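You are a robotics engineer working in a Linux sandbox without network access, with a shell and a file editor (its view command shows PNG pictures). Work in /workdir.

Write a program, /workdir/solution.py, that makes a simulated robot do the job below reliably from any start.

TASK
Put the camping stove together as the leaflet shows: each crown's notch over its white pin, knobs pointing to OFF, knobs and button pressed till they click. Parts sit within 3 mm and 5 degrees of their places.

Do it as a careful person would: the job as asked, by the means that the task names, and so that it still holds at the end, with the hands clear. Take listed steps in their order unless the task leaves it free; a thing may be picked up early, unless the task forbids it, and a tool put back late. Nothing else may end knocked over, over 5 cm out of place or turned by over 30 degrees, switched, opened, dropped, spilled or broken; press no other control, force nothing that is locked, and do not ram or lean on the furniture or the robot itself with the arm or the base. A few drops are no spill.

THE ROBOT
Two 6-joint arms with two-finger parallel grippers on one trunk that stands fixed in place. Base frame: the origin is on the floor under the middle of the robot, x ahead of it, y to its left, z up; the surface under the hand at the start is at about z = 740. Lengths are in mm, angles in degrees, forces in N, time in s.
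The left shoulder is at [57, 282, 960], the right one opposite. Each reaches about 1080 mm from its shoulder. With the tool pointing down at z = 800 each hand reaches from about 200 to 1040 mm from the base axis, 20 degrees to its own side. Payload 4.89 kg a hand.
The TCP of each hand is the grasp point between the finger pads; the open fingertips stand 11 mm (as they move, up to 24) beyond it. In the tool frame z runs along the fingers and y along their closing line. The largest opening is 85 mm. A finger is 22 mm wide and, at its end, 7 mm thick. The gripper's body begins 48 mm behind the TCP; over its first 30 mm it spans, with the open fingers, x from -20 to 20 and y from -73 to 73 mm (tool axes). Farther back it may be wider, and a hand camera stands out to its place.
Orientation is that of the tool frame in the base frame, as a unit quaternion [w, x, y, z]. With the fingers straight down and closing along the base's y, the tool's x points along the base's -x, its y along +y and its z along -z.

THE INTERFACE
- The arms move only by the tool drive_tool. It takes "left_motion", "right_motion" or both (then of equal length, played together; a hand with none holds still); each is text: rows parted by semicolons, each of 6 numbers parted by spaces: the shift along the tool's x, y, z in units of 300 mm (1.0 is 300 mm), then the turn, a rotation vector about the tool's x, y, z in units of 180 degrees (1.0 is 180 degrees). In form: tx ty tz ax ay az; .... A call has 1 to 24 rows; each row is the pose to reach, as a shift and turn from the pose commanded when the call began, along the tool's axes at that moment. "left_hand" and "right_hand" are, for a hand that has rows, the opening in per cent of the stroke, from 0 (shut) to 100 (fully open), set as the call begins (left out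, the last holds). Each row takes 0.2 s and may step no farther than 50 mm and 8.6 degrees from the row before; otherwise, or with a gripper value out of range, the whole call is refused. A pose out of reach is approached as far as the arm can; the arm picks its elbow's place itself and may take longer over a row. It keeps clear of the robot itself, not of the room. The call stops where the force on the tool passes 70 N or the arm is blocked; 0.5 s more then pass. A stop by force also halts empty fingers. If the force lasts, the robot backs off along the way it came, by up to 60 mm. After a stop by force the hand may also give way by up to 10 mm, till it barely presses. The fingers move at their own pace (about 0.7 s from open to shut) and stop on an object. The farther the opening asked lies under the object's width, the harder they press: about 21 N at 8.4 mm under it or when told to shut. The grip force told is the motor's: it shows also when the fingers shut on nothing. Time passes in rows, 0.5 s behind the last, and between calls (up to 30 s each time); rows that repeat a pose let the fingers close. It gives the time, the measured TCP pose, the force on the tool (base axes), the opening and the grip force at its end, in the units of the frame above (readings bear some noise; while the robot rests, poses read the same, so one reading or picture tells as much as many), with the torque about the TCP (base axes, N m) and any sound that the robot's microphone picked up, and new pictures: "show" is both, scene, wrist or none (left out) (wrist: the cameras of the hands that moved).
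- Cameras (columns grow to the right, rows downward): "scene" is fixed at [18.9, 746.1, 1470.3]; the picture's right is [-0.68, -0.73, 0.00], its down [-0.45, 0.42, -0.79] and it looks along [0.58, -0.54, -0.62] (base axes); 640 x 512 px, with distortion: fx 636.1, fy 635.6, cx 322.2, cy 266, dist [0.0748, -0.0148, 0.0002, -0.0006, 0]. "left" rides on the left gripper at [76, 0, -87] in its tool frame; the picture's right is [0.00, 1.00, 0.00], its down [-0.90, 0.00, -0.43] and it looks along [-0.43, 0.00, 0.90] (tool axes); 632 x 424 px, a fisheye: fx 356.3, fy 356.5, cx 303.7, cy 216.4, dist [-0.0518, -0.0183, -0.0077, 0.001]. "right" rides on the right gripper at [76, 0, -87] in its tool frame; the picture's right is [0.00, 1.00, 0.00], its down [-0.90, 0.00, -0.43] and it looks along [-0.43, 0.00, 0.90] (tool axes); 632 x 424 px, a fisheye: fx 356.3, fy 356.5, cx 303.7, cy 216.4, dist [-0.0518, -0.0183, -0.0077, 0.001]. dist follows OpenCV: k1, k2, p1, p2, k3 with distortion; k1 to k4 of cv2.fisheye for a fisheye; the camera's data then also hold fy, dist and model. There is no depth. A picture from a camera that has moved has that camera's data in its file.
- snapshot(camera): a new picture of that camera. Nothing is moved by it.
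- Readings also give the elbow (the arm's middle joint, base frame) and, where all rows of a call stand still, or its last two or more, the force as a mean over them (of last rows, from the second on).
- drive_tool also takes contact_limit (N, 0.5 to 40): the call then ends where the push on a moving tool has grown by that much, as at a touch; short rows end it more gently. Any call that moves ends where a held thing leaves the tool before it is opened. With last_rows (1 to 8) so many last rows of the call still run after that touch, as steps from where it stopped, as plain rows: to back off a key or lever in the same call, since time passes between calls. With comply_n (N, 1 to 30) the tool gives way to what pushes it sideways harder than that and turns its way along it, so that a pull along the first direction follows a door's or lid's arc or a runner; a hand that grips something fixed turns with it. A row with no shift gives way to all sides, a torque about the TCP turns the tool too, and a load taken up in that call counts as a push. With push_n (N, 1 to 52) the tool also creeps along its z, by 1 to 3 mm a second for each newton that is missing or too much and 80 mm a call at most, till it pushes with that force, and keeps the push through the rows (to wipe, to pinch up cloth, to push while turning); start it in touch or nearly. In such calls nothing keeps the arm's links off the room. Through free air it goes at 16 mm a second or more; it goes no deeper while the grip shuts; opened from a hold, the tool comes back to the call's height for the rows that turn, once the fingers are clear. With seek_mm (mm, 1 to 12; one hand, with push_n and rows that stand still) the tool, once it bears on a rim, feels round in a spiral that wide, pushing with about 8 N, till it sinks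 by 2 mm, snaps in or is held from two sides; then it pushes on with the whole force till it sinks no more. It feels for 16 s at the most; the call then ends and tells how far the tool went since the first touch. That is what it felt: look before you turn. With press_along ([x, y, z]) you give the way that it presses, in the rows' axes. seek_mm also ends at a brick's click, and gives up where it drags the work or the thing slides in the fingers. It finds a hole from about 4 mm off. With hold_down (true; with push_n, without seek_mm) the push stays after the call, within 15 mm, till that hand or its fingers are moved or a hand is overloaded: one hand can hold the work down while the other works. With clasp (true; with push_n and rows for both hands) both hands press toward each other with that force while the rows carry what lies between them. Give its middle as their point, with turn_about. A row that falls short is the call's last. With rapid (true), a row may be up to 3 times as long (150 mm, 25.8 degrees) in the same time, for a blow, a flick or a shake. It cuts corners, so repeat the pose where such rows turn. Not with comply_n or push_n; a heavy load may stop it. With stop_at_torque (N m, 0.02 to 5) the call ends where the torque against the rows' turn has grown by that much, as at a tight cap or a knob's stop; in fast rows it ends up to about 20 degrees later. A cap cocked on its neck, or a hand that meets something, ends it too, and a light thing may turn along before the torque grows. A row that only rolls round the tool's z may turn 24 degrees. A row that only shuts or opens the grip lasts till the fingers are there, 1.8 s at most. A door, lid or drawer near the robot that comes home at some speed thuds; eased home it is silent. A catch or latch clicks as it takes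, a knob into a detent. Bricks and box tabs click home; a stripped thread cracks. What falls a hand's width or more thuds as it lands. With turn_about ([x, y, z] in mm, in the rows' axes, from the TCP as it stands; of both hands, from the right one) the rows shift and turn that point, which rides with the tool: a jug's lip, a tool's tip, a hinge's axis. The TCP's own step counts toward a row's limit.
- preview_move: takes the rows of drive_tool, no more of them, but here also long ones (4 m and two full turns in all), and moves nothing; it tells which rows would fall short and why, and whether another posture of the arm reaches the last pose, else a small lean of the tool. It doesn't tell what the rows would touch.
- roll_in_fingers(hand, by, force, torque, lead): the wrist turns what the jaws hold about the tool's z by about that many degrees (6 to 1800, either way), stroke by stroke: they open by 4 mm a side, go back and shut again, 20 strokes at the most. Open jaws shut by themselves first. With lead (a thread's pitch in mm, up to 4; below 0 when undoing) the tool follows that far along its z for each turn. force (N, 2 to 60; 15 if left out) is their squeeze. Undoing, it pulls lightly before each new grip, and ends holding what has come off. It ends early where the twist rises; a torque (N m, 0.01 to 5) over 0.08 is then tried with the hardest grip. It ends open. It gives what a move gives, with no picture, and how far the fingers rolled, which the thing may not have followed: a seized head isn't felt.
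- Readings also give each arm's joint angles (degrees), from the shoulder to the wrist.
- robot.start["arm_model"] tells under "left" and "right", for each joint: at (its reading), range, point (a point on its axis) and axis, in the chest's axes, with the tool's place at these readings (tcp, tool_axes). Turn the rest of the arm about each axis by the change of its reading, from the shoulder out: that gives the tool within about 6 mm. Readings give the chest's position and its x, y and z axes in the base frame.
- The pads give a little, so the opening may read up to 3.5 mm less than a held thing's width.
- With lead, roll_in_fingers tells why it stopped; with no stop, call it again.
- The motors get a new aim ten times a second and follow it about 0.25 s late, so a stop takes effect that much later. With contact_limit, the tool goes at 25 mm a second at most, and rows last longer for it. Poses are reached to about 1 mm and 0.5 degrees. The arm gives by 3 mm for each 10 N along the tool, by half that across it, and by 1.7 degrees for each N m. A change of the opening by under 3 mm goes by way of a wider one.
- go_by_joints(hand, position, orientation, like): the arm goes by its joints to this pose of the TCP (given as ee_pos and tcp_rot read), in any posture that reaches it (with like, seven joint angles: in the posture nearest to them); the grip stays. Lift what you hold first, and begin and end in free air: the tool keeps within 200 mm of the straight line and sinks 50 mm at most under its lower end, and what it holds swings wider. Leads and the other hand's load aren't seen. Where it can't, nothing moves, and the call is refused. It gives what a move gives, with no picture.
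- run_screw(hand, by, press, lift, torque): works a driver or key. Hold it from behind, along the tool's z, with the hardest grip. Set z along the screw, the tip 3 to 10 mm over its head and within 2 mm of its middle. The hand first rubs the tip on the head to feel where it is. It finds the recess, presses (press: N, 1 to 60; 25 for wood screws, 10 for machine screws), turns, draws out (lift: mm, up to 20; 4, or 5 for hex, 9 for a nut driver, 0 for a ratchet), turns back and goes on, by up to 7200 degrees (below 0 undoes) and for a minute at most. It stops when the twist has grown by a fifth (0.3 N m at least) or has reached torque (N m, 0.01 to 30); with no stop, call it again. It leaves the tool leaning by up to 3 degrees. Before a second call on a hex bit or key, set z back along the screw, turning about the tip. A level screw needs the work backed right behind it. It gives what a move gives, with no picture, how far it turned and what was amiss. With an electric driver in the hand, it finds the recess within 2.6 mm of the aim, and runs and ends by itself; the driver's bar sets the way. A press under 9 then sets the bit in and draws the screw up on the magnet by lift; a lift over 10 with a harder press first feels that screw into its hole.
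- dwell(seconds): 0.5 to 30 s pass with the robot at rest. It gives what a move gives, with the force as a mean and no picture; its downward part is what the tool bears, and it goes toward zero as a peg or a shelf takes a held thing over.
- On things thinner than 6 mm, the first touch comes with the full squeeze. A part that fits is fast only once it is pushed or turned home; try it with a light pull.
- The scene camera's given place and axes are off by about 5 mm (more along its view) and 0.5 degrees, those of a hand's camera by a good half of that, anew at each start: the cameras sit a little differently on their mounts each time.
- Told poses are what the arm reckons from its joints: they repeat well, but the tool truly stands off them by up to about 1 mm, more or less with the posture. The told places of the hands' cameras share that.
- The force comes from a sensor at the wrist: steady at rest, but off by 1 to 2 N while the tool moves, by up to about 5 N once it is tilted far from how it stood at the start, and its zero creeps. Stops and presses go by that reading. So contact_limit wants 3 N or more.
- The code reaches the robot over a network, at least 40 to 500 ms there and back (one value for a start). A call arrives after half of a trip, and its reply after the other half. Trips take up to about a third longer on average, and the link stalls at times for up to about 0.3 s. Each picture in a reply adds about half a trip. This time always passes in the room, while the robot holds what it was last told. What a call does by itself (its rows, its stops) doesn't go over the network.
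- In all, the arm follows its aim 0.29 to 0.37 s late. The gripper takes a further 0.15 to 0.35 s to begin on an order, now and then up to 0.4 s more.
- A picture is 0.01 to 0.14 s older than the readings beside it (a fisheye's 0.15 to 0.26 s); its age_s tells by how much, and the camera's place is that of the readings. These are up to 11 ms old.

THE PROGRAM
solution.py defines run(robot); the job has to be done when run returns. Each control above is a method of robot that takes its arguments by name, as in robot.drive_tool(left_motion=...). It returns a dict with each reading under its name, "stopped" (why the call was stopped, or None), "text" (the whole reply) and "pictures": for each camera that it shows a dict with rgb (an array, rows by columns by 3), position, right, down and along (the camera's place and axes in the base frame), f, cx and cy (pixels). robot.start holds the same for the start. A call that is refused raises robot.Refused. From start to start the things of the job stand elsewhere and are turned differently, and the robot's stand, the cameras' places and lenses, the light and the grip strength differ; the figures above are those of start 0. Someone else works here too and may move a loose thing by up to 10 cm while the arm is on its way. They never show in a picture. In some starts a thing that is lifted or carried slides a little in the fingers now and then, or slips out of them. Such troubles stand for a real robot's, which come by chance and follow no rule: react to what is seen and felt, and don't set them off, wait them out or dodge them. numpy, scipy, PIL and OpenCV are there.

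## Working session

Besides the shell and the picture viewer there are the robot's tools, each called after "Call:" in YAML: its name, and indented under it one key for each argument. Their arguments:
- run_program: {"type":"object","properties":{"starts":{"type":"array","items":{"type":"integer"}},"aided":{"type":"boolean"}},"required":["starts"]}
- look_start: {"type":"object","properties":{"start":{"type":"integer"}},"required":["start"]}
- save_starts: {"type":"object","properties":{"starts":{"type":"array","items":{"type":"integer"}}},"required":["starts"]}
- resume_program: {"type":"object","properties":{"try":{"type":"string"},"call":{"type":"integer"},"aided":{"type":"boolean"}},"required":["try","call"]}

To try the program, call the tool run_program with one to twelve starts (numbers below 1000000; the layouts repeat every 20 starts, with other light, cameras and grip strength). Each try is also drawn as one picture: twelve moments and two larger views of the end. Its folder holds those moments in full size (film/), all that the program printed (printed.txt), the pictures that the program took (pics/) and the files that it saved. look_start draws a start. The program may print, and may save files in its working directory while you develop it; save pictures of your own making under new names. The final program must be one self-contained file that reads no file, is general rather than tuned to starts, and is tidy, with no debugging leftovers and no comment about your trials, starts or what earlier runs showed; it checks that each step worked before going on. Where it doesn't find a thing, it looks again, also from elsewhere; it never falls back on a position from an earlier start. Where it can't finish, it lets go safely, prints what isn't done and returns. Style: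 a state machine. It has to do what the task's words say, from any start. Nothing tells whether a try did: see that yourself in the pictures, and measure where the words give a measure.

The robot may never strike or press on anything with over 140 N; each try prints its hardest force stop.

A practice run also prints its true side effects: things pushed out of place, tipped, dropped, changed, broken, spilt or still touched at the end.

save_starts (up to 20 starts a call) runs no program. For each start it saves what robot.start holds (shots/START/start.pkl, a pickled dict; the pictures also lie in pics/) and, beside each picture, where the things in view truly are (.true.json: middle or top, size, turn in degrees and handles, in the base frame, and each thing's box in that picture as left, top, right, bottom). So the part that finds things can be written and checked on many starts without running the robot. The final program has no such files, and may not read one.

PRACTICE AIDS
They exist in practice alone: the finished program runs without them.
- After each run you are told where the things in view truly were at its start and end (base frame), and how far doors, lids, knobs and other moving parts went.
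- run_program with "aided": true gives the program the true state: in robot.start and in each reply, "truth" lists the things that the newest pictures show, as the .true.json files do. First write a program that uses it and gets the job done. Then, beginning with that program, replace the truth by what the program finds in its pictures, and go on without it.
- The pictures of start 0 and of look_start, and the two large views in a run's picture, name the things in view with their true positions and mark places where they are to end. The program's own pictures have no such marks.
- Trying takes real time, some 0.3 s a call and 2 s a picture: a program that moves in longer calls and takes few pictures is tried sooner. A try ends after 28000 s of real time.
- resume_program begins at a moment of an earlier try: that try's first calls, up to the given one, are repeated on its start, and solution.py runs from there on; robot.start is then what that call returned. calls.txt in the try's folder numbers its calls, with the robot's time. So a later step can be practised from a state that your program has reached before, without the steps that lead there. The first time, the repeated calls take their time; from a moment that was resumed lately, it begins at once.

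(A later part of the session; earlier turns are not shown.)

```bash
cd /workdir/dev/src; cat d_search.py d_tumbled.py e_parts.py
```

```text
# --------------------------------------------------------------------------
# Searching the pictures
# --------------------------------------------------------------------------

TABLE_Z = 740.0
TABLE_POSE = pose_at(TABLE_Z * UP)
WORK_AREA = ((220.0, -620.0), (1160.0, 900.0))
MOUNT_SIGMAS = np.array([3.0, 3.0, 3.0, 0.35, 0.35, 0.35])
ARM_SLACK = np.diag([0.5, 0.5, 0.5, 0.1, 0.1, 0.1]) ** 2
PAD_SLACK = np.diag([0.6, 0.6, 0.6, 1.0, 1.0, 1.0]) ** 2


@dataclass(frozen=True)
class Patch:
    """A level patch on or beside a thing where a material should show, or should not."""
    material: int
    height: float
    covers: Callable
    shows: bool = True


@dataclass
class Match:
    score: float
    pose: np.ndarray


def ring(inner, outer):
    return lambda x, y: (np.hypot(x, y) >= inner) & (np.hypot(x, y) <= outer)


def strip(front, back, right, left):
    return lambda x, y: (x >= front) & (x <= back) & (y >= right) & (y <= left)


STOVE_PATTERN = (
    Patch(CREAM, 0, strip(-114, -52, -168, 168)), Patch(RED, 0, strip(-48, 122, -186, 186)),
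    Patch(RED, 0, strip(-120, -48, 172, 186)), Patch(RED, 0, strip(-120, -48, -186, -172)),
    Patch(RED, 0, strip(-48, -10, -186, 186)))
LEAFLET_PATTERN = (
    Patch(RED, 44, strip(18, 38, -180, 200)), Patch(WHITE, 88, strip(48, 64, -206, 206)),
    Patch(WOOD, 0, strip(0, 100, 185, 208), False), Patch(WOOD, 0, strip(0, 100, 212, 235)),
    Patch(WOOD, 0, strip(0, 100, -208, -185), False), Patch(WOOD, 0, strip(0, 100, -235, -212)))


def balance_colours(camera, views):
    """Takes the commonest tone on the table for that of its wood."""
    points = np.c_[grid(np.arange(300, 1000, 5), np.arange(-350, 600, 5)), np.full(140 * 190, TABLE_Z)]
    tones = []
    for view in views:
        pixels = view.project(points)
        clear = view.holds(pixels, 20) & (view.lookup(view.depths([]), pixels) > 300)
        tones.append(view.lookup(view.log, pixels[clear]) @ TO_TONE.T)
    tones = np.vstack(tones)
    bins = np.linspace(-0.3, 0.5, 161)
    counts = cv2.GaussianBlur(np.histogram2d(tones[:, 1], tones[:, 2], bins)[0], (0, 0), 3)
    commonest = bins[list(np.unravel_index(counts.argmax(), counts.shape))]
    camera.wood = np.median(tones[np.linalg.norm(tones[:, 1:] - commonest, axis=1) < 0.04], axis=0)


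class Mosaic:
    """Views laid over each other on level planes, as seen from above."""

    def __init__(self, views, area, pitch, screens):
        self.views, self.pitch = views, pitch
        axes = [np.arange(low, high, pitch) for low, high in zip(*area)]
        self.cells, self.shape = grid(*axes), tuple(map(len, axes))
        self.depths = [view.depths(screens) for view in views]

    def sights(self, height):
        """For each view, the cells' likeness to the materials and the weight of that sight."""
        points = np.c_[self.cells, np.full(len(self.cells), height)]
        for view, depths in zip(self.views, self.depths):
            pixels, offsets = view.project(points), view.eye[:3, 3] - points
            distance = np.linalg.norm(offsets, axis=1)
            seen = view.holds(pixels, 8) & (view.lookup(depths, pixels) > distance - 12)
            weight = seen * (np.maximum(offsets[:, 2], 0) / distance) ** 4 * (400 / distance) ** 2
            yield view.lookup(view.likeness, pixels), weight.astype(np.float32)[:, None]

    def layer(self, height):
        """The cells' mean likeness to the materials, and whether they were seen."""
        total, weights = 0, 1e-9
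        for likeness, weight in self.sights(height):
            total, weights = total + likeness * weight, weights + weight
        seen = (weights > 0.003).astype(np.float32)
        return (seen * total / weights).reshape(*self.shape, -1), seen.reshape(self.shape)

    def matches(self, pattern, level, radius, yaws=(0,), least=0.3, count=1, allowed=True):
        """The best separate places of a pattern on a level, among the allowed cells."""
        offsets = self.pitch * np.arange(-int(radius / self.pitch), int(radius / self.pitch) + 1)
        layers = {height: self.layer(level + height) for height in {patch.height for patch in pattern}}
        scores = np.ones((len(yaws), *self.shape), np.float32)
        for (index, yaw), patch in itertools.product(enumerate(yaws), pattern):
            x, y = (grid(offsets, offsets) @ turn(yaw * UP)[:2, :2]).T
            kernel = patch.covers(x, y).reshape(len(offsets), -1).astype(np.float32)
            likeness, seen = layers[patch.height]
            total, share = (cv2.filter2D(image, -1, kernel / kernel.sum(), borderType=cv2.BORDER_CONSTANT)
                            for image in (likeness[..., patch.material], seen))
            mean = (total + 0.003) / (share + 0.03)
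            scores[index] *= mean if patch.shows else 1 - mean
        best, best_yaw = scores.max(0).ravel() * allowed, np.asarray(yaws)[scores.argmax(0).ravel()]
        found = []
        while len(found) < count and best.max() >= least:
            cell = best.argmax()
            found.append(Match(best[cell], pose_at((*self.cells[cell], level), best_yaw[cell])))
            best[np.linalg.norm(self.cells - self.cells[cell], axis=1) < radius] = -1
        return found


def around(pose, reach):
    return pose[:2, 3] - reach, pose[:2, 3] + reach


def best_views(views, pose, screens, count=3):
    """The views that show a place largest, most from above and least hidden."""
    points = apply(pose, grid((-15, 0, 15), (-15, 0, 15), (12,)))
    worth = []
    for view in views:
        offsets = points - view.eye[:3, 3]
        distance = np.linalg.norm(offsets, axis=1)
        depth = cast([view.hand, *screens], view.eye[:3, 3], unit(offsets))[0]
        seen = view.holds(view.project(points), 15) & (depth > distance - 12)
        worth.append(seen.mean() ** 2 * np.mean(offsets[:, 2] ** 2 / distance ** 4))
    return [views[i] for i in np.argsort(worth)[::-1][:count] if worth[i] > 0.2 * max(worth)]


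def agreement(views, model, poses, others):
    """For each pose, how well the colours in the views agree with the model's (0 to 1)."""
    totals, counts = np.zeros(len(poses)), np.zeros(len(poses))
    main = model.shapes[0].material
    for view in views:
        outline = view.project(np.vstack([apply(pose, model.skin) for pose in poses]))
        low, high = outline.min(0) - 2, outline.max(0) + 2
        pitch = max(1, int(np.sqrt(np.prod(high - low) / 2500)))
        pixels = grid(*[np.arange(int(a), b, pitch) for a, b in zip(low, high)])
        pixels = pixels[view.holds(pixels)]
        eye, rays, likeness = view.eye[:3, 3], view.rays(pixels), view.lookup(view.likeness, pixels)
        depth, _, behind, _ = cast([view.hand, *others], eye, rays)
        telling = (behind != HAND) & (behind != main)
        for index, pose in enumerate(poses):
            own_depth, _, material, _ = cast([(model, pose)], eye, rays)
            shown = own_depth < depth
            agrees = np.where(shown & (material == main), likeness[:, main], 1 - likeness[:, main])
            totals[index] += agrees[shown | telling].sum()
            counts[index] += (shown | telling).sum()
    return totals / np.maximum(counts, 1)


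def find_stove(views, model=STOVE, screens=()):
    """The stove's pose, or None."""
    level, screens = TABLE_Z + STOVE_HEIGHT, list(screens)
    mosaic = Mosaic(views, WORK_AREA, 6.0, screens)
    for rough in mosaic.matches(STOVE_PATTERN, level, 235, np.arange(0, 360, 6), 0.1):
        finer = Mosaic(views, around(rough.pose, 260), 2.5, screens)
        for match in finer.matches(STOVE_PATTERN, level, 235, yaw_of(rough.pose) + spread(5, 1), 0.1):
            views = best_views(views, match.pose, screens, 5)
            found = fit(views, model, match.pose, screens, leeway((10, 10, 1, 0.1, 0.1, 2)), 5.0)
            return found.pose if found.support > 0.3 else None
    return None


def find_leaflet(views, stove):
    """The leaflet's pose, or None."""
    mosaic = Mosaic(views, WORK_AREA, 5.0, [(STOVE, stove)])
    for match in mosaic.matches(LEAFLET_PATTERN, TABLE_Z, 265, spread(45, 3), 0.02, 3):
        if gap_between(match.pose @ pose_at(LEAFLET.middle), stove) > 200:
            return match.pose
    return None


def fit_part(views, kind, pose, others, prior, doubt):
    """Fits a part and rates the fit; one that shows little of the part's outline rates low."""
    found = fit(views, kind.model, pose, others, prior, doubt)
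    if found.count:
        enough = len(views) * np.pi * kind.radius / kind.model.pitch
        colour = agreement(views, kind.model, [found.pose], others)[0]
        found.quality = found.support * colour * min(1, found.count / enough)
    return found


def edge_score(views, model, pose, others):
    """How much edge the views show where the model's outline would lie."""
    outlines = [Outline(view, model, pose, [view.hand, *others]) for view in views]
    strength = np.hstack([outline.measure(2.5)[1] for outline in outlines if len(outline)] + [0])
    return (strength / (strength + 0.12) - 0.3).sum()


def examine(views, kind, pose, others):
    """Fits a part that stands about at this pose, turned in any way."""
    views = best_views(views, pose, others)
    found = fit_part(views, kind, pose, others, leeway((8, 8, 0.7, 0.2, 0.2, 0.01)), 4.0)
    if kind.period and found.quality > 0.08:
        poses = [found.pose @ pose_at(yaw=yaw) for yaw in np.arange(0, kind.period, kind.period / 45)]
        scores = np.array([agreement(views, kind.model, poses, others),
                           [edge_score(views, kind.model, pose, others) for pose in poses]])
        pose = poses[(scores / (scores.std(1, keepdims=True) + 1e-9)).sum(0).argmax()]
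        found = fit_part(views, kind, pose, others, leeway((4, 4, 0.7, 0.2, 0.2, 8)), 2.0)
    return found


def find_hold(view, kind, grip, hold, others):
    """Fits a part that the hand holds about at this pose in the tool frame, or that slid from there."""
    pose, pads = view.tool @ hold, view.tool @ pose_at(fingertip(grip.width) * UP)
    outline = Outline(view, kind.model, pose, [view.hand, *others])
    if not len(outline):
        return Fit(pose)
    slides = grid(spread(9, 1), np.arange(-3, 13), spread(12, 4))
    poses = [pads @ pose_at((x, 0, z), rotation=turn((0, pitch, 0))) @ inverse(pads) @ pose
             for x, z, pitch in slides]
    slid = poses[(outline.sweep(poses) * (1 - 0.1 * np.linalg.norm(slides / (9, 12, 15), axis=1))).argmax()]
    sigmas = (3, 1, 3, 1.5, 5, 3 if kind.period else 0.3)
    as_held, as_slid = (fit_part([view], kind, start, others,
                                 leeway(sigmas, pads[:3, :3], pads[:3, 3] - start[:3, 3]), 3.0)
                        for start in (pose, slid))
    return as_slid if as_slid.quality > 1.05 * as_held.quality else as_held


def calibrate(views, stove):
    """Finds how the cameras sit on their hands, from views of the stove and of their own pads.

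    Sets the cameras' mounts and returns the stove's pose.
    """
    cameras = list({id(view.camera): view.camera for view in views}.values())
    level = pose_at((*stove[:2, 3], TABLE_Z + STOVE_HEIGHT), yaw_of(stove))
    for doubt in (8.0, 3.0, 1.5):
        sightings = []
        for view in views:
            on_stove = fit([view], STOVE, stove, [], leeway((doubt, doubt, doubt, 0.5, 0.5, 0.5)), doubt)
            on_pads = fit([view], *view.hand, [(TABLE, TABLE_POSE)],
                          leeway((doubt, doubt, doubt, 0.2, 0.2, 0.2)), doubt / 2)
            for seen, known, slack in ((on_stove, None, ARM_SLACK), (on_pads, view.tool, PAD_SLACK)):
                if seen.support > 0.45 and seen.count > 30:
                    weight = np.linalg.inv(np.linalg.inv(seen.information + 1e-6 * np.eye(6)) + slack)
                    root = np.linalg.cholesky((weight + weight.T) / 2 + 1e-9 * np.eye(6)).T
                    sightings.append((view, inverse(view.eye) @ seen.pose, known, root))

        def misfits(steps):
            stove_step, *mount_steps = steps.reshape(-1, 6)
            mounts = {id(c): nudged(NOMINAL_MOUNT, step) for c, step in zip(cameras, mount_steps)}
            rows = [stove_step / (20, 20, 3, 0.1, 0.1, 3), *(mount_steps / MOUNT_SIGMAS)]
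            for view, in_camera, known, root in sightings:
                place = nudged(level, stove_step) if known is None else known
                rows.append(root @ step_between(place, view.tool @ mounts[id(view.camera)] @ in_camera))
            return np.concatenate(rows)

        solution = least_squares(misfits, np.zeros(6 + 6 * len(cameras)), loss="soft_l1", f_scale=2)
        stove_step, *mount_steps = solution.x.reshape(-1, 6)
        stove = nudged(level, stove_step)
        for camera, step in zip(cameras, mount_steps):
            camera.mount = nudged(NOMINAL_MOUNT, step)
    return stove


# --------------------------------------------------------------------------
# Searching for a part that may lie in any way, as after a fall
# --------------------------------------------------------------------------

HIGHEST_FALLEN = 120.0      # over the table


class Evidence:
    """A view's pixels rated from -1 to 1 for showing something of a material that the scene lacks."""

    def __init__(self, view, material, scene):
        depth, self.height, expected = view.render(scene)
        self.view, self.depth = view, cv2.erode(depth, np.ones((5, 5)))
        on_hand, explained = (cv2.dilate(np.isin(expected, materials).astype(np.uint8), np.ones((7, 7))) > 0
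                              for materials in ((HAND,), (material, WHITE, NOTHING)))
        rating = 2 * view.likeness[..., material] - 1
        self.rating = np.where(explained, np.minimum(rating, 0), rating) * ~on_hand

    def at(self, points):
        """The ratings where points would show; 0 for hidden ones."""
        view, pixels = self.view, self.view.project(points)
        hidden = view.lookup(self.depth, pixels) < np.linalg.norm(points - view.eye[:3, 3], axis=1) - 8
        return view.lookup(self.rating, pixels) * (view.holds(pixels) & ~hidden)

    def matcher(self, model, middle, shifts):
        """A function that gives, for an attitude, the rated area of the silhouette at each shift."""
        view, eye = self.view, self.view.eye[:3, 3]
        scale = view.focal[0] / np.linalg.norm(middle - eye)
        pitch, centre = max(1.0, model.extent * scale / 30), view.project(middle)
        own = int(model.extent * scale / pitch) + 1
        moved = (view.project(middle + shifts) - centre) / pitch
        wide = own + int(np.abs(moved).max()) + 2
        pixels = centre + pitch * grid(*[np.arange(-wide, wide + 1)] * 2).reshape(2 * wide + 1, -1, 2)
        rating = np.where(self.height > middle[2], np.maximum(self.rating, 0), self.rating)
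        rating = view.sample(cv2.GaussianBlur(rating, (0, 0), pitch / 2), pixels) * view.holds(pixels)
        rays = view.rays(pixels[wide - own:wide + own + 1, wide - own:wide + own + 1].reshape(-1, 2))

        def match(attitude):
            pose = pose_at(middle - attitude @ model.middle, rotation=attitude)
            silhouette = (cast([(model, pose)], eye, rays)[1] == 0).reshape(2 * own + 1, -1)
            areas = cv2.filter2D(rating, -1, silhouette.astype(np.float32)) * (pitch / scale) ** 2
            return ndimage.map_coordinates(areas, (moved + wide).T, order=1)
        return match


def clumps(evidence, kind, area, count):
    """The middles of the most solid clumps of evidence in space."""
    pitch = 4.0
    axes = [np.arange(low, high, pitch) for low, high in zip(*area)]
    axes.append(TABLE_Z + np.arange(2, HIGHEST_FALLEN, pitch))
    points = grid(*axes)
    ratings = np.array([each.at(points) for each in evidence])
    solid = (ratings.min(0) > -0.3) & ((ratings > 0.3).sum(0) >= 2)
    mass = ndimage.uniform_filter(solid.reshape(*map(len, axes)).astype(np.float32),
                                  int(2 * kind.radius / pitch) + 1, mode="constant").ravel()
    found, least = [], 0.15 * mass.max()
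    while len(found) < count and mass.max() > least:
        near = np.abs(points - points[mass.argmax()]).max(1) < kind.radius + pitch
        found.append(points[near & solid].mean(0))
        mass[np.linalg.norm(points - found[-1], axis=1) < 1.5 * kind.radius + 10] = 0
        mass[near] = 0
    return found


def attitudes(kind, pitch):
    """Attitudes of a part about this many degrees apart, as far as its silhouette tells them apart."""
    for tilt in np.arange(0, 181, pitch):
        azimuths = np.linspace(0, 360, max(1, round(360 * np.sin(np.radians(tilt)) / pitch)), endpoint=False)
        for azimuth, spin in itertools.product(azimuths, kind.spins):
            yield turn(azimuth * UP) @ turn((0, tilt, 0)) @ turn(spin * UP)


def match_silhouettes(evidence, model, middle, rotations, reach):
    """For each attitude, the match with its best place within the reach of a middle; the best first."""
    shifts = grid(*[spread(reach, reach / 8)] * 3)
    matchers, matches = [each.matcher(model, middle, shifts) for each in evidence], []
    for attitude in rotations:
        lowest = middle[2] + ((model.skin - model.middle) @ attitude[2]).min()
        scores = sum(match(attitude) for match in matchers) - 1e6 * (lowest + shifts[:, 2] < TABLE_Z - 4)
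        place = middle + shifts[scores.argmax()] - attitude @ model.middle
        matches.append(Match(scores.max(), pose_at(place, rotation=attitude)))
    return sorted(matches, key=lambda match: -match.score)


def fit_fallen(views, kind, pose, scene):
    """Fits a part freely; one that would hover, or sink into something, rates low."""
    found = fit_part(views, kind, pose, scene,
                     leeway((4, 4, 4, 6, 6, 6 if kind.period else 0.01), pose[:3, :3]), 3.0)
    gap = min(separation((kind.model, found.pose), solid) for solid in scene)
    found.quality *= 1 - 0.3 * np.clip((abs(gap) - 1.5) / 3, 0, 1)
    return found


def find_fallen(views, kind, scene, area):
    """Fits of a part in the area, in the attitudes that best explain what the scene doesn't."""
    model = kind.model
    evidence, fits = [Evidence(view, model.shapes[0].material, scene) for view in views], []
    for middle in clumps(evidence, kind, area, 2):
        kept = []
        for match in match_silhouettes(evidence, model, middle, attitudes(kind, 15), 8 + kind.radius / 3):
            if len(kept) < 6 and match.score > 0 and all(match.pose[:3, 2] @ pose[:3, 2] < 0.9 for pose in kept):
                kept.append(match.pose)
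        for pose in kept:
            for step in (7, 3):
                turns = grid((-1, 0, 1), (-1, 0, 1), (-1, 0, 1) if len(kind.spins) > 1 else (0,)) * step
                pose = match_silhouettes(evidence, model, apply(pose, model.middle),
                                         pose[:3, :3] @ turn(turns), step + 2)[0].pose
            fits.append(fit_fallen(views, kind, pose, scene))
    return fits
# --------------------------------------------------------------------------
# The parts, and how to hold them
# --------------------------------------------------------------------------

PITCHES = (0, 10, -10, 18, -18, 26, -26)
ALL_ROUND = tuple(range(0, 360, 15))


@dataclass(frozen=True, eq=False)
class Grip:
    tool: np.ndarray        # the tool's pose in the part's frame
    width: float            # the opening that holds the part
    opening: float          # the opening to come down with
    pitch: float
    cost: float


def grips(yaws, tips, width, opening, offset=(0, 0), cost=0.0):
    """Grips at these yaws with the fingertips this high, each also pitched about the closing line."""
    found = []
    for yaw, pitch in itertools.product(yaws, PITCHES):
        height = tips + 8 * np.sin(np.radians(abs(pitch)))
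        at_tips = pose_at(yaw=yaw) @ tool_pose((*offset, height), lean=(0, -pitch))
        tool = at_tips @ pose_at(-fingertip(width) * UP)
        found.append(Grip(tool, width, opening, pitch, cost + abs(pitch) / 12))
    return tuple(found)


@dataclass(frozen=True, eq=False)
class Kind:
    name: str
    model: Model
    radius: float
    period: float           # turn after which it looks the same; 0 for a round part
    seat: float             # height of its foot over the stove's top when in place
    pattern: tuple
    grips: tuple
    clicks: bool = False
    spins: tuple = (0,)     # turns about its axis that give it different silhouettes


def disc_pattern(material, radius, height):
    return (Patch(material, height, ring(0, radius - 2)),
            Patch(material, height, ring(radius + 4, radius + 9), False))


def ring_pattern(material, inner, outer, height):
    return (Patch(material, height, ring(inner, outer)),
            Patch(material, height, ring(inner - 18, inner - 8), False),
            Patch(material, height, ring(outer + 7, outer + 13), False))


def crown_kind(name, radius):
    clear_of_notch = np.arange(-60, 61, 15)
    width, opening = 2 * radius, 2 * radius + 20
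    return Kind(name, crown_model(radius), radius, 360, 5, disc_pattern(BRASS, radius, 16),
                grips(clear_of_notch, 10, width, opening)
                + grips(clear_of_notch + 180, 10, width, opening, cost=0.3))


def cover_kind(name, radius):
    return Kind(name, cover_model(radius), radius, 0, 20, disc_pattern(BLACK, radius, 10),
                grips(ALL_ROUND, 7, 2 * radius, 2 * radius + 20))


DRIP_DISH = Kind("drip dish", DISH, 55, 0, 0, ring_pattern(STEEL, 37, 52, 8),
                 grips(ALL_ROUND, 6.5, 4.4, 24, (0, 54)) + grips(ALL_ROUND, 6.5, 4.4, 24, (0, -54)))
LARGE_CROWN, SMALL_CROWN = crown_kind("large crown", 28.5), crown_kind("small crown", 22.5)
LARGE_COVER, SMALL_COVER = cover_kind("large cover", 29), cover_kind("small cover", 23)
PAN_SUPPORT = Kind("pan support", support_model(), 67, 90, 0, ring_pattern(BLACK, 58, 63.5, 5),
                   grips(PRONGS, 38, 4.8, 24, (-38, 0)) + grips(PRONGS, 38, 4.8, 24, (38, 0), cost=0.3),
                   spins=tuple(range(0, 90, 15)))
STOVE_KNOB = Kind("knob", KNOB, 16.5, 360, 2, disc_pattern(BLACK, 16.5, 11),
                  grips((0, 180), 14, 12, 28) + grips(ALL_ROUND, 3.5, 33, 50, cost=2.5),
                  clicks=True, spins=tuple(range(0, 180, 30)))
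IGNITER = Kind("igniter button", BUTTON, 10.5, 0, 2, disc_pattern(ORANGE, 10.5, 11),
               grips(ALL_ROUND, 6, 21, 39), clicks=True)

# The leaflet's steps: what goes where on the stove.
LEFT_BURNER, RIGHT_BURNER = (BURNER_X, SIDE_Y), (BURNER_X, -SIDE_Y)
LEAFLET_STEPS = (
    ("left drip dish", DRIP_DISH, LEFT_BURNER), ("right drip dish", DRIP_DISH, RIGHT_BURNER),
    ("large crown", LARGE_CROWN, LEFT_BURNER), ("small crown", SMALL_CROWN, RIGHT_BURNER),
    ("large cover", LARGE_COVER, LEFT_BURNER), ("small cover", SMALL_COVER, RIGHT_BURNER),
    ("left pan support", PAN_SUPPORT, LEFT_BURNER), ("right pan support", PAN_SUPPORT, RIGHT_BURNER),
    ("left knob", STOVE_KNOB, (STEM_X, SIDE_Y)), ("right knob", STOVE_KNOB, (STEM_X, -SIDE_Y)),
    ("igniter button", IGNITER, (STEM_X, 0)))


@dataclass(eq=False)
class Part:
    """A part with its place on the stove, and what is known of it."""
    name: str
    kind: Kind
    place: tuple
    pose: np.ndarray = None
    done: bool = False
    clicked: bool = False
    tries: int = 0

    def seat(self, stove):
        return stove @ pose_at((*self.place, self.kind.seat))
```

```bash
cd /workdir/dev/src; cat f_arm.py g_plan.py
```

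```text
# --------------------------------------------------------------------------
# The arms
# --------------------------------------------------------------------------

STROKE = 85.0
ROW_SHIFT, ROW_TURN, ROWS_PER_CALL = 45.0, 8.0, 24
UPPER_ARM, FOREARM, WRIST_OFFSET, WRIST_LINK, TOOL_LENGTH = 425.0, 392.2, 134.0, 100.0, 242.0
ROLL_LIMIT = 165.0


@dataclass
class Posture:
    heading: float          # of the arm's plane
    roll: float             # of the hand against that plane
    spare: float            # how much farther the arm could stretch
    joints: np.ndarray      # the bends of the arm, from the hand to the elbow

    def within(self, spare=4.0):
        return self.spare > spare and abs(self.roll) < ROLL_LIMIT


class Arm:
    """One arm with its gripper and camera. What is heard while it moves is told to the listener."""

    def __init__(self, robot, side, listener):
        self.robot, self.side, self.listener = robot, side, listener
        self.outward = 1 if side == "left" else -1
        self.shoulder = np.add(robot.start["arm_model"][side]["point"][0], robot.start["chest position"])
        self.camera, self.view = Camera(), None
        self.read(robot.start)

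    def read(self, reply):
        self.tool = pose_at(reply[f"{self.side}_ee_pos"], rotation=Rotation.from_quat(
            np.roll(reply[f"{self.side}_tcp_rot"], -1)).as_matrix())
        self.opening = reply[f"{self.side}_opening"]
        self.force = np.array(reply.get(f"{self.side}_mean force") or reply[f"{self.side}_ft_force"])
        self.stopped = reply["stopped"]
        for sound in re.findall(r"\w+", " ".join(re.findall(r"heard:(.*)", reply["text"]))):
            self.listener(sound)
        picture = (reply.get("pictures") or {}).get(self.side)
        if picture is not None:
            self.view = View(picture, self.camera, self.tool, self.opening)

    def posture(self, tool):
        """Inverse kinematics, as far as reach and clearance need it."""
        wrist = tool[:3, 3] - TOOL_LENGTH * tool[:3, 2]
        x, y, _ = wrist - self.shoulder
        heading = np.arctan2(y, x) + self.outward * np.arcsin(min(WRIST_OFFSET / np.hypot(x, y), 1))
        ahead = np.array([np.cos(heading), np.sin(heading), 0])
        across = np.array([-ahead[1], ahead[0], 0])
        link = unit(np.cross(tool[:3, 2], across))
        bend = wrist - WRIST_LINK * link
        forearm_end = bend + self.outward * WRIST_OFFSET * across
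        forward, height = (forearm_end - self.shoulder) @ ahead, forearm_end[2] - self.shoulder[2]
        stretch = np.hypot(forward, height)
        rise = np.arctan2(height, forward) + np.arccos(np.clip(
            (UPPER_ARM ** 2 + stretch ** 2 - FOREARM ** 2) / (2 * UPPER_ARM * stretch), -1, 1))
        elbow = self.shoulder + UPPER_ARM * (np.cos(rise) * ahead + np.sin(rise) * UP)
        return Posture(np.degrees(heading),
                       np.degrees(np.arctan2(-link @ tool[:3, 1], -link @ tool[:3, 0])),
                       UPPER_ARM + FOREARM - stretch if forward > 60 else -np.inf,
                       np.array([tool[:3, 3] - 150 * tool[:3, 2], wrist, bend, forearm_end, elbow]))

    def line(self, start, goal, shift=ROW_SHIFT, least=1):
        """Poses along a straight move; the hand turns the way round that its last joint allows."""
        ends = []
        for tool in (start, goal):
            heading, (yaw, lean) = self.posture(tool).heading, yaw_and_lean(tool)
            ends.append(np.r_[tool[:3, 3], heading + wrapped(yaw - heading), lean])
        change = ends[1] - ends[0]
        count = max(np.linalg.norm(change[:3]) / shift, np.linalg.norm(change[3:]) / ROW_TURN, least)
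        return [tool_pose(row[:3], row[3], row[4:])
                for row in np.linspace(*ends, int(np.ceil(count)) + 1)[1:]]

    def path(self, start, goals, shift=ROW_SHIFT):
        return [tool for leg in zip([start, *goals], goals) for tool in self.line(*leg, shift)]

    def motion(self, poses):
        """The drive_tool argument that takes the hand through these poses."""
        local = [inverse(self.tool) @ tool for tool in poses]
        rows = [np.r_[tool[:3, 3] / 300, turn_vector(tool[:3, :3]) / 180] for tool in local]
        return {f"{self.side}_motion": ";".join(" ".join(f"{v:.6f}" for v in row) for row in rows)}

    def move(self, *goals, shift=ROW_SHIFT, opening=None, rest=0, look=False, **options):
        """Moves through the goals and rests for some rows. Tells whether nothing stopped it."""
        poses = self.path(self.tool, goals, shift) or [self.tool]
        poses += poses[-1:] * max(rest, 2 * look)
        if opening is not None:
            options[f"{self.side}_hand"] = float(np.clip(100 * opening / STROKE, 0, 100))
        while poses:
            rows, poses = poses[:ROWS_PER_CALL], poses[ROWS_PER_CALL:]
            show = {"show": "wrist"} if look and not poses else {}
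            self.read(self.robot.drive_tool(**self.motion(rows), **options, **show))
            if self.stopped:
                return False
        return True


# --------------------------------------------------------------------------
# The table, and planning on it
# --------------------------------------------------------------------------

CARRY_Z = 950.0
APPROACH = 60.0             # height over a grip or a goal from which the hand comes straight down
LINK_RADIUS = 55.0
RELEASE_GAP = 14.0
CONVINCING = 0.38           # least quality of a fit that counts as a sighting
PLAUSIBLE = 0.24            # the same for a part that is known to be there


class World:
    """What stands on the table."""

    def __init__(self):
        self.stove = self.leaflet = self.room = None
        self.parts = [Part(*step) for step in LEAFLET_STEPS]

    def fixtures(self):
        return [(model, pose) for model, pose in ((STOVE, self.stove), (LEAFLET, self.leaflet))
                if pose is not None]

    def solids(self, *without):
        return self.fixtures() + [(part.kind.model, part.pose) for part in self.parts
                                  if part.pose is not None and part not in without]

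    def scene(self, *without):
        return self.solids(*without) + [(TABLE, TABLE_POSE)]

    def loose(self, *without):
        """The scene less the stove and what is in place on it."""
        done = [part for part in self.parts if part.done]
        return [solid for solid in self.scene(*done, *without) if solid[0] is not STOVE]

    def assembly(self):
        """The model of the stove with the parts that are in place."""
        added = [shape.placed(inverse(self.stove) @ part.pose)
                 for part in self.parts if part.done for shape in part.kind.model.shapes]
        return Model(*STOVE.shapes, *added, pitch=2.0)

    def find(self, views, parts, area=WORK_AREA):
        """Looks for parts on the table and on the stove; those not found are left without a pose."""
        for part in parts:
            part.pose = None
        mosaic = Mosaic(views, area, 2.5, self.fixtures())
        covered = [np.all(np.abs(apply(inverse(pose), np.c_[mosaic.cells, mosaic.cells[:, 0]])
                                 - model.middle)[:, :2] < (model.high - model.middle)[:2], axis=1)
                   for model, pose in self.fixtures()]
        levels = ((TABLE_Z, ~np.any(covered, axis=0), 8), (self.stove[2, 3], covered[0], 3))
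        sightings = []
        for kind, (level, allowed, count) in itertools.product({part.kind for part in parts}, levels):
            for match in mosaic.matches(kind.pattern, level, kind.radius + 10, count=count, allowed=allowed):
                sightings.append((kind, examine(views, kind, match.pose, self.scene())))
        for kind, found in sorted(sightings, key=lambda sighting: -sighting[1].quality):
            taken = any(gap_between(part.pose, found.pose) < 20 for part in self.parts
                        if part.pose is not None and not (part.done and part.kind is not kind))
            missing = [part for part in parts if part.kind is kind and part.pose is None]
            if missing and not taken and found.quality > CONVINCING:
                missing[0].pose = found.pose

    def pair_twins(self):
        """Of two like parts, gives each to the nearer place."""
        for a, b in itertools.combinations([part for part in self.parts if not part.done], 2):
            if a.kind is b.kind and b.pose is not None and (a.pose is None or (
                    (a.pose - b.pose)[:2, 3] @ (a.seat(self.stove) - b.seat(self.stove))[:2, 3] < 0)):
                a.pose, b.pose = b.pose, a.pose

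    def topmost(self, part):
        """The part itself, or the last of the later ones that lie over its seat."""
        later = self.parts[self.parts.index(part) + 1:]
        return [part, *(other for other in later if other.pose is not None
                        and gap_between(other.pose, part.seat(self.stove)) < 30)][-1]

    def in_place(self, part, shift=2.5, angle=3.5, proud=0.0):
        """Whether a part is within these bounds of its seat, or stands up to so much proud of it."""
        off = inverse(part.seat(self.stove)) @ part.pose
        off[2, 3] -= np.clip(off[2, 3], 0, proud)
        turned = wrapped(yaw_of(off), part.kind.period) if part.kind.period else 0
        return np.linalg.norm(off[:3, 3]) < shift and max(tilt_of(off), abs(turned)) < angle

    def move_stove(self, pose):
        for part in self.parts:
            if part.done:
                part.pose = pose @ inverse(self.stove) @ part.pose
        self.stove = pose

    def map_room(self, views):
        """Notes how far each place is from whatever is neither bare table nor a known thing."""
        mosaic = Mosaic(views, WORK_AREA, 5.0, [])
        free = np.any([(likeness[:, WOOD] > 0.3) & (weight[:, 0] > 0.003)
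                       for likeness, weight in mosaic.sights(TABLE_Z)], axis=0)
        cells = np.c_[mosaic.cells, np.full(len(free), TABLE_Z)]
        for model, pose in self.solids():
            free |= np.all(np.abs(apply(inverse(pose), cells) - model.middle)[:, :2]
                           < (model.high - model.middle)[:2] + 15, axis=1)
        free = cv2.morphologyEx(free.reshape(mosaic.shape).astype(np.uint8), cv2.MORPH_CLOSE, np.ones((3, 3)))
        self.room = mosaic.pitch * cv2.distanceTransform(np.pad(free[1:-1, 1:-1], 1), cv2.DIST_L2, 5)

    def room_at(self, points):
        cells = np.clip(np.round((points[:, :2] - WORK_AREA[0]) / 5), 0, np.array(self.room.shape) - 1)
        return self.room[tuple(cells.astype(int).T)]

    def clearance(self, arm, tool, opening, solids, load=None):
        """How near the hand, its load (model, pose in the tool frame) and the arm come to the solids."""
        moving = [(hand_model(opening), tool)] + ([(load[0], tool @ load[1])] if load else [])
        joints = arm.posture(tool).joints
        links = np.vstack([np.linspace(a, b, 6) for a, b in zip(joints, joints[1:])])
        nearest = 40.0
        for model, pose in solids:
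            if model is LEAFLET:
                nearest = min(nearest, model.distance(apply(inverse(pose), links)).min() - LINK_RADIUS)
            for thing, place in moving:
                apart = np.linalg.norm(apply(pose, model.middle) - apply(place, thing.middle))
                if apart < model.extent + thing.extent + nearest:
                    nearest = min(nearest, separation((model, pose), (thing, place), nearest))
        return nearest

    def effort(self, arm, tool, opening, solids):
        """The cost of bringing a hand straight down to a pose; infinite where it can't be done."""
        low, high = arm.posture(tool), arm.posture(raised(tool, APPROACH))
        if not (low.within(8) and high.within(6)):
            return np.inf
        clearance = self.clearance(arm, tool, opening, solids)
        skin = apply(tool, hand_model(opening).skin)
        room = self.room_at(skin[skin[:, 2] < TABLE_Z + 200]).min(initial=30)
        return np.inf if clearance < 3 else (
            3 * max(0, 1 - clearance / 25) ** 2 + 0.8 * (1 - room / 30) + (abs(low.roll) / 170) ** 2
            + max(0, 1 - high.spare / 30) + max(0, low.spare - 590) / 25)

    def vantage(self, arm, tool):
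        """The pose, drawn towards the shoulder till the arm reaches it and is clear of everything."""
        inward = unit((arm.shoulder - tool[:3, 3]) * (1, 1, 0))
        for pull in range(0, 400, 10):
            drawn = shifted(tool, pull * inward)
            if arm.posture(drawn).spare > 10 and self.clearance(arm, drawn, STROKE, self.solids()) > 30:
                return drawn
        return within_reach(arm, raised(tool, 100))

    def free_spots(self, arms, part):
        """Places on the table where both hands can easily handle a part, the best first."""
        points = np.c_[grid(np.arange(300, 900, 20), np.arange(-300, 400, 20)), np.full(30 * 35, TABLE_Z)]
        room = self.room_at(points) + 20
        for model, pose in self.solids(part):
            room = np.minimum(room, model.distance(apply(inverse(pose), points))
                              + (0 if model in (STOVE, LEAFLET) else 20))
        room -= part.kind.radius
        stretch = np.max([np.linalg.norm(points[:, :2] - arm.shoulder[:2], axis=1) for arm in arms], axis=0)
        worth = np.minimum(room, 90) - np.maximum(stretch - 780, 0) - 0.02 * np.linalg.norm(
            points - part.seat(self.stove)[:3, 3], axis=1)
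        spots = []
        for index in np.argsort(-worth):
            if room[index] > 30 and all(np.linalg.norm(points[index] - spot) > 70 for spot in spots):
                spots.append(points[index])
        return spots[:4]

    def beside(self, part):
        """The solids that are in the way when a part is handled at its place on the stove."""
        stack = [other for other in self.parts if other.place == part.place and (other.done or other is part)]
        return [solid for solid in self.solids(*stack) if solid[0] is not STOVE]


@dataclass
class Plan:
    arm: "Arm"
    grip: Grip
    goal: np.ndarray        # for the part: in the stove's frame if seating, else in the base frame
    seating: bool
    cost: float


def turns_of(kind):
    return np.arange(0, 360, kind.period or 15)


def plan_transfer(world, arms, part, seating, shunned=()):
    """The cheapest way to take a part to its seat, or else to a free spot; None if there is none."""
    on_seat = gap_between(part.pose, part.seat(world.stove)) < 15
    at_start = world.beside(part) if on_seat else world.solids(part)
    if seating:
        goals = [part.seat(world.stove) @ pose_at(yaw=yaw) for yaw in turns_of(part.kind)]
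        at_goal = world.beside(part)
    else:
        goals = [pose_at(spot, yaw) for spot in world.free_spots(arms, part) for yaw in range(0, 360, 45)]
        at_goal = world.solids(part)

    best, picks = None, []
    for arm, grip in itertools.product(arms, part.kind.grips):
        if (arm, grip) not in shunned and not (seating and abs(grip.pitch) > 20):
            picks.append((grip.cost, len(picks), False, arm, grip))
    heapq.heapify(picks)
    while picks and (best is None or picks[0][0] < best.cost - 0.15):
        cost, index, checked, arm, grip = heapq.heappop(picks)
        start = levelled(part.pose) @ grip.tool
        if not checked:
            cost += world.effort(arm, start, grip.opening, at_start)
            if np.isfinite(cost):
                heapq.heappush(picks, (cost, index, True, arm, grip))
            continue
        for goal in goals:
            end = goal @ grip.tool
            total = cost + abs(arm.posture(end).roll - arm.posture(start).roll) / 400
            total += gap_between(start, end) / 2000
            if best is None or total < best.cost:
                total += world.effort(arm, end, grip.width + RELEASE_GAP, at_goal)
            if total < (best.cost if best else np.inf):
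                best = Plan(arm, grip, inverse(world.stove) @ goal if seating else goal, seating, total)
    return best


def plan_part(world, arms, part, due, shunned=()):
    """Straight to the seat if the part is due and that goes well, else to a free spot."""
    direct = plan_transfer(world, arms, part, True, shunned) if due else None
    if direct is not None and direct.cost < 5:
        return direct
    relay = plan_transfer(world, arms, part, False, shunned)
    return relay if direct is None or (relay is not None and relay.cost + 2 < direct.cost) else direct


def within_reach(arm, tool):
    """The pose, drawn towards the shoulder as far as the arm needs."""
    inward = unit((arm.shoulder - tool[:3, 3]) * (1, 1, 0))
    for pull in range(0, 400, 5):
        if arm.posture(shifted(tool, pull * inward)).spare > 10:
            return shifted(tool, pull * inward)
    return tool


def plan_route(world, arm, goal, opening, load=None, without=()):
    """Waypoints to a pose over the things on the table, drawn back from the leaflet as needed."""
    solids = world.solids(*without)
    routes = [[goal]] if gap_between(arm.tool, goal) < 130 else []
    lowest, highest = sorted((arm.tool[2, 3], goal[2, 3]))
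    for height in [highest, highest + 25] * bool(load) + [max(CARRY_Z, lowest)]:
        overhead = [within_reach(arm, raised(tool, max(0, height - tool[2, 3]))) for tool in (arm.tool, goal)]
        routes.append([*overhead, goal])
    for back in (80, 160, 240, 320):
        drawn = [shifted(tool, (-np.clip(tool[0, 3] - 400, 0, back), 0, 0)) for tool in overhead]
        routes.append([overhead[0], *drawn, overhead[1], goal])

    wanted = min([25] + [world.clearance(arm, tool, opening, solids, load) - 2 for tool in (arm.tool, goal)])
    best, least_risk = None, np.inf
    for route in routes:
        risk = 0.0
        for tool in arm.path(arm.tool, route, 30):
            risk += max(0, wanted - world.clearance(arm, tool, opening, solids, load))
            risk += 0 if arm.posture(tool).spare > 0 else 5
        if risk < least_risk:
            best, least_risk = route, risk
        if risk == 0:
            break
    return best
```

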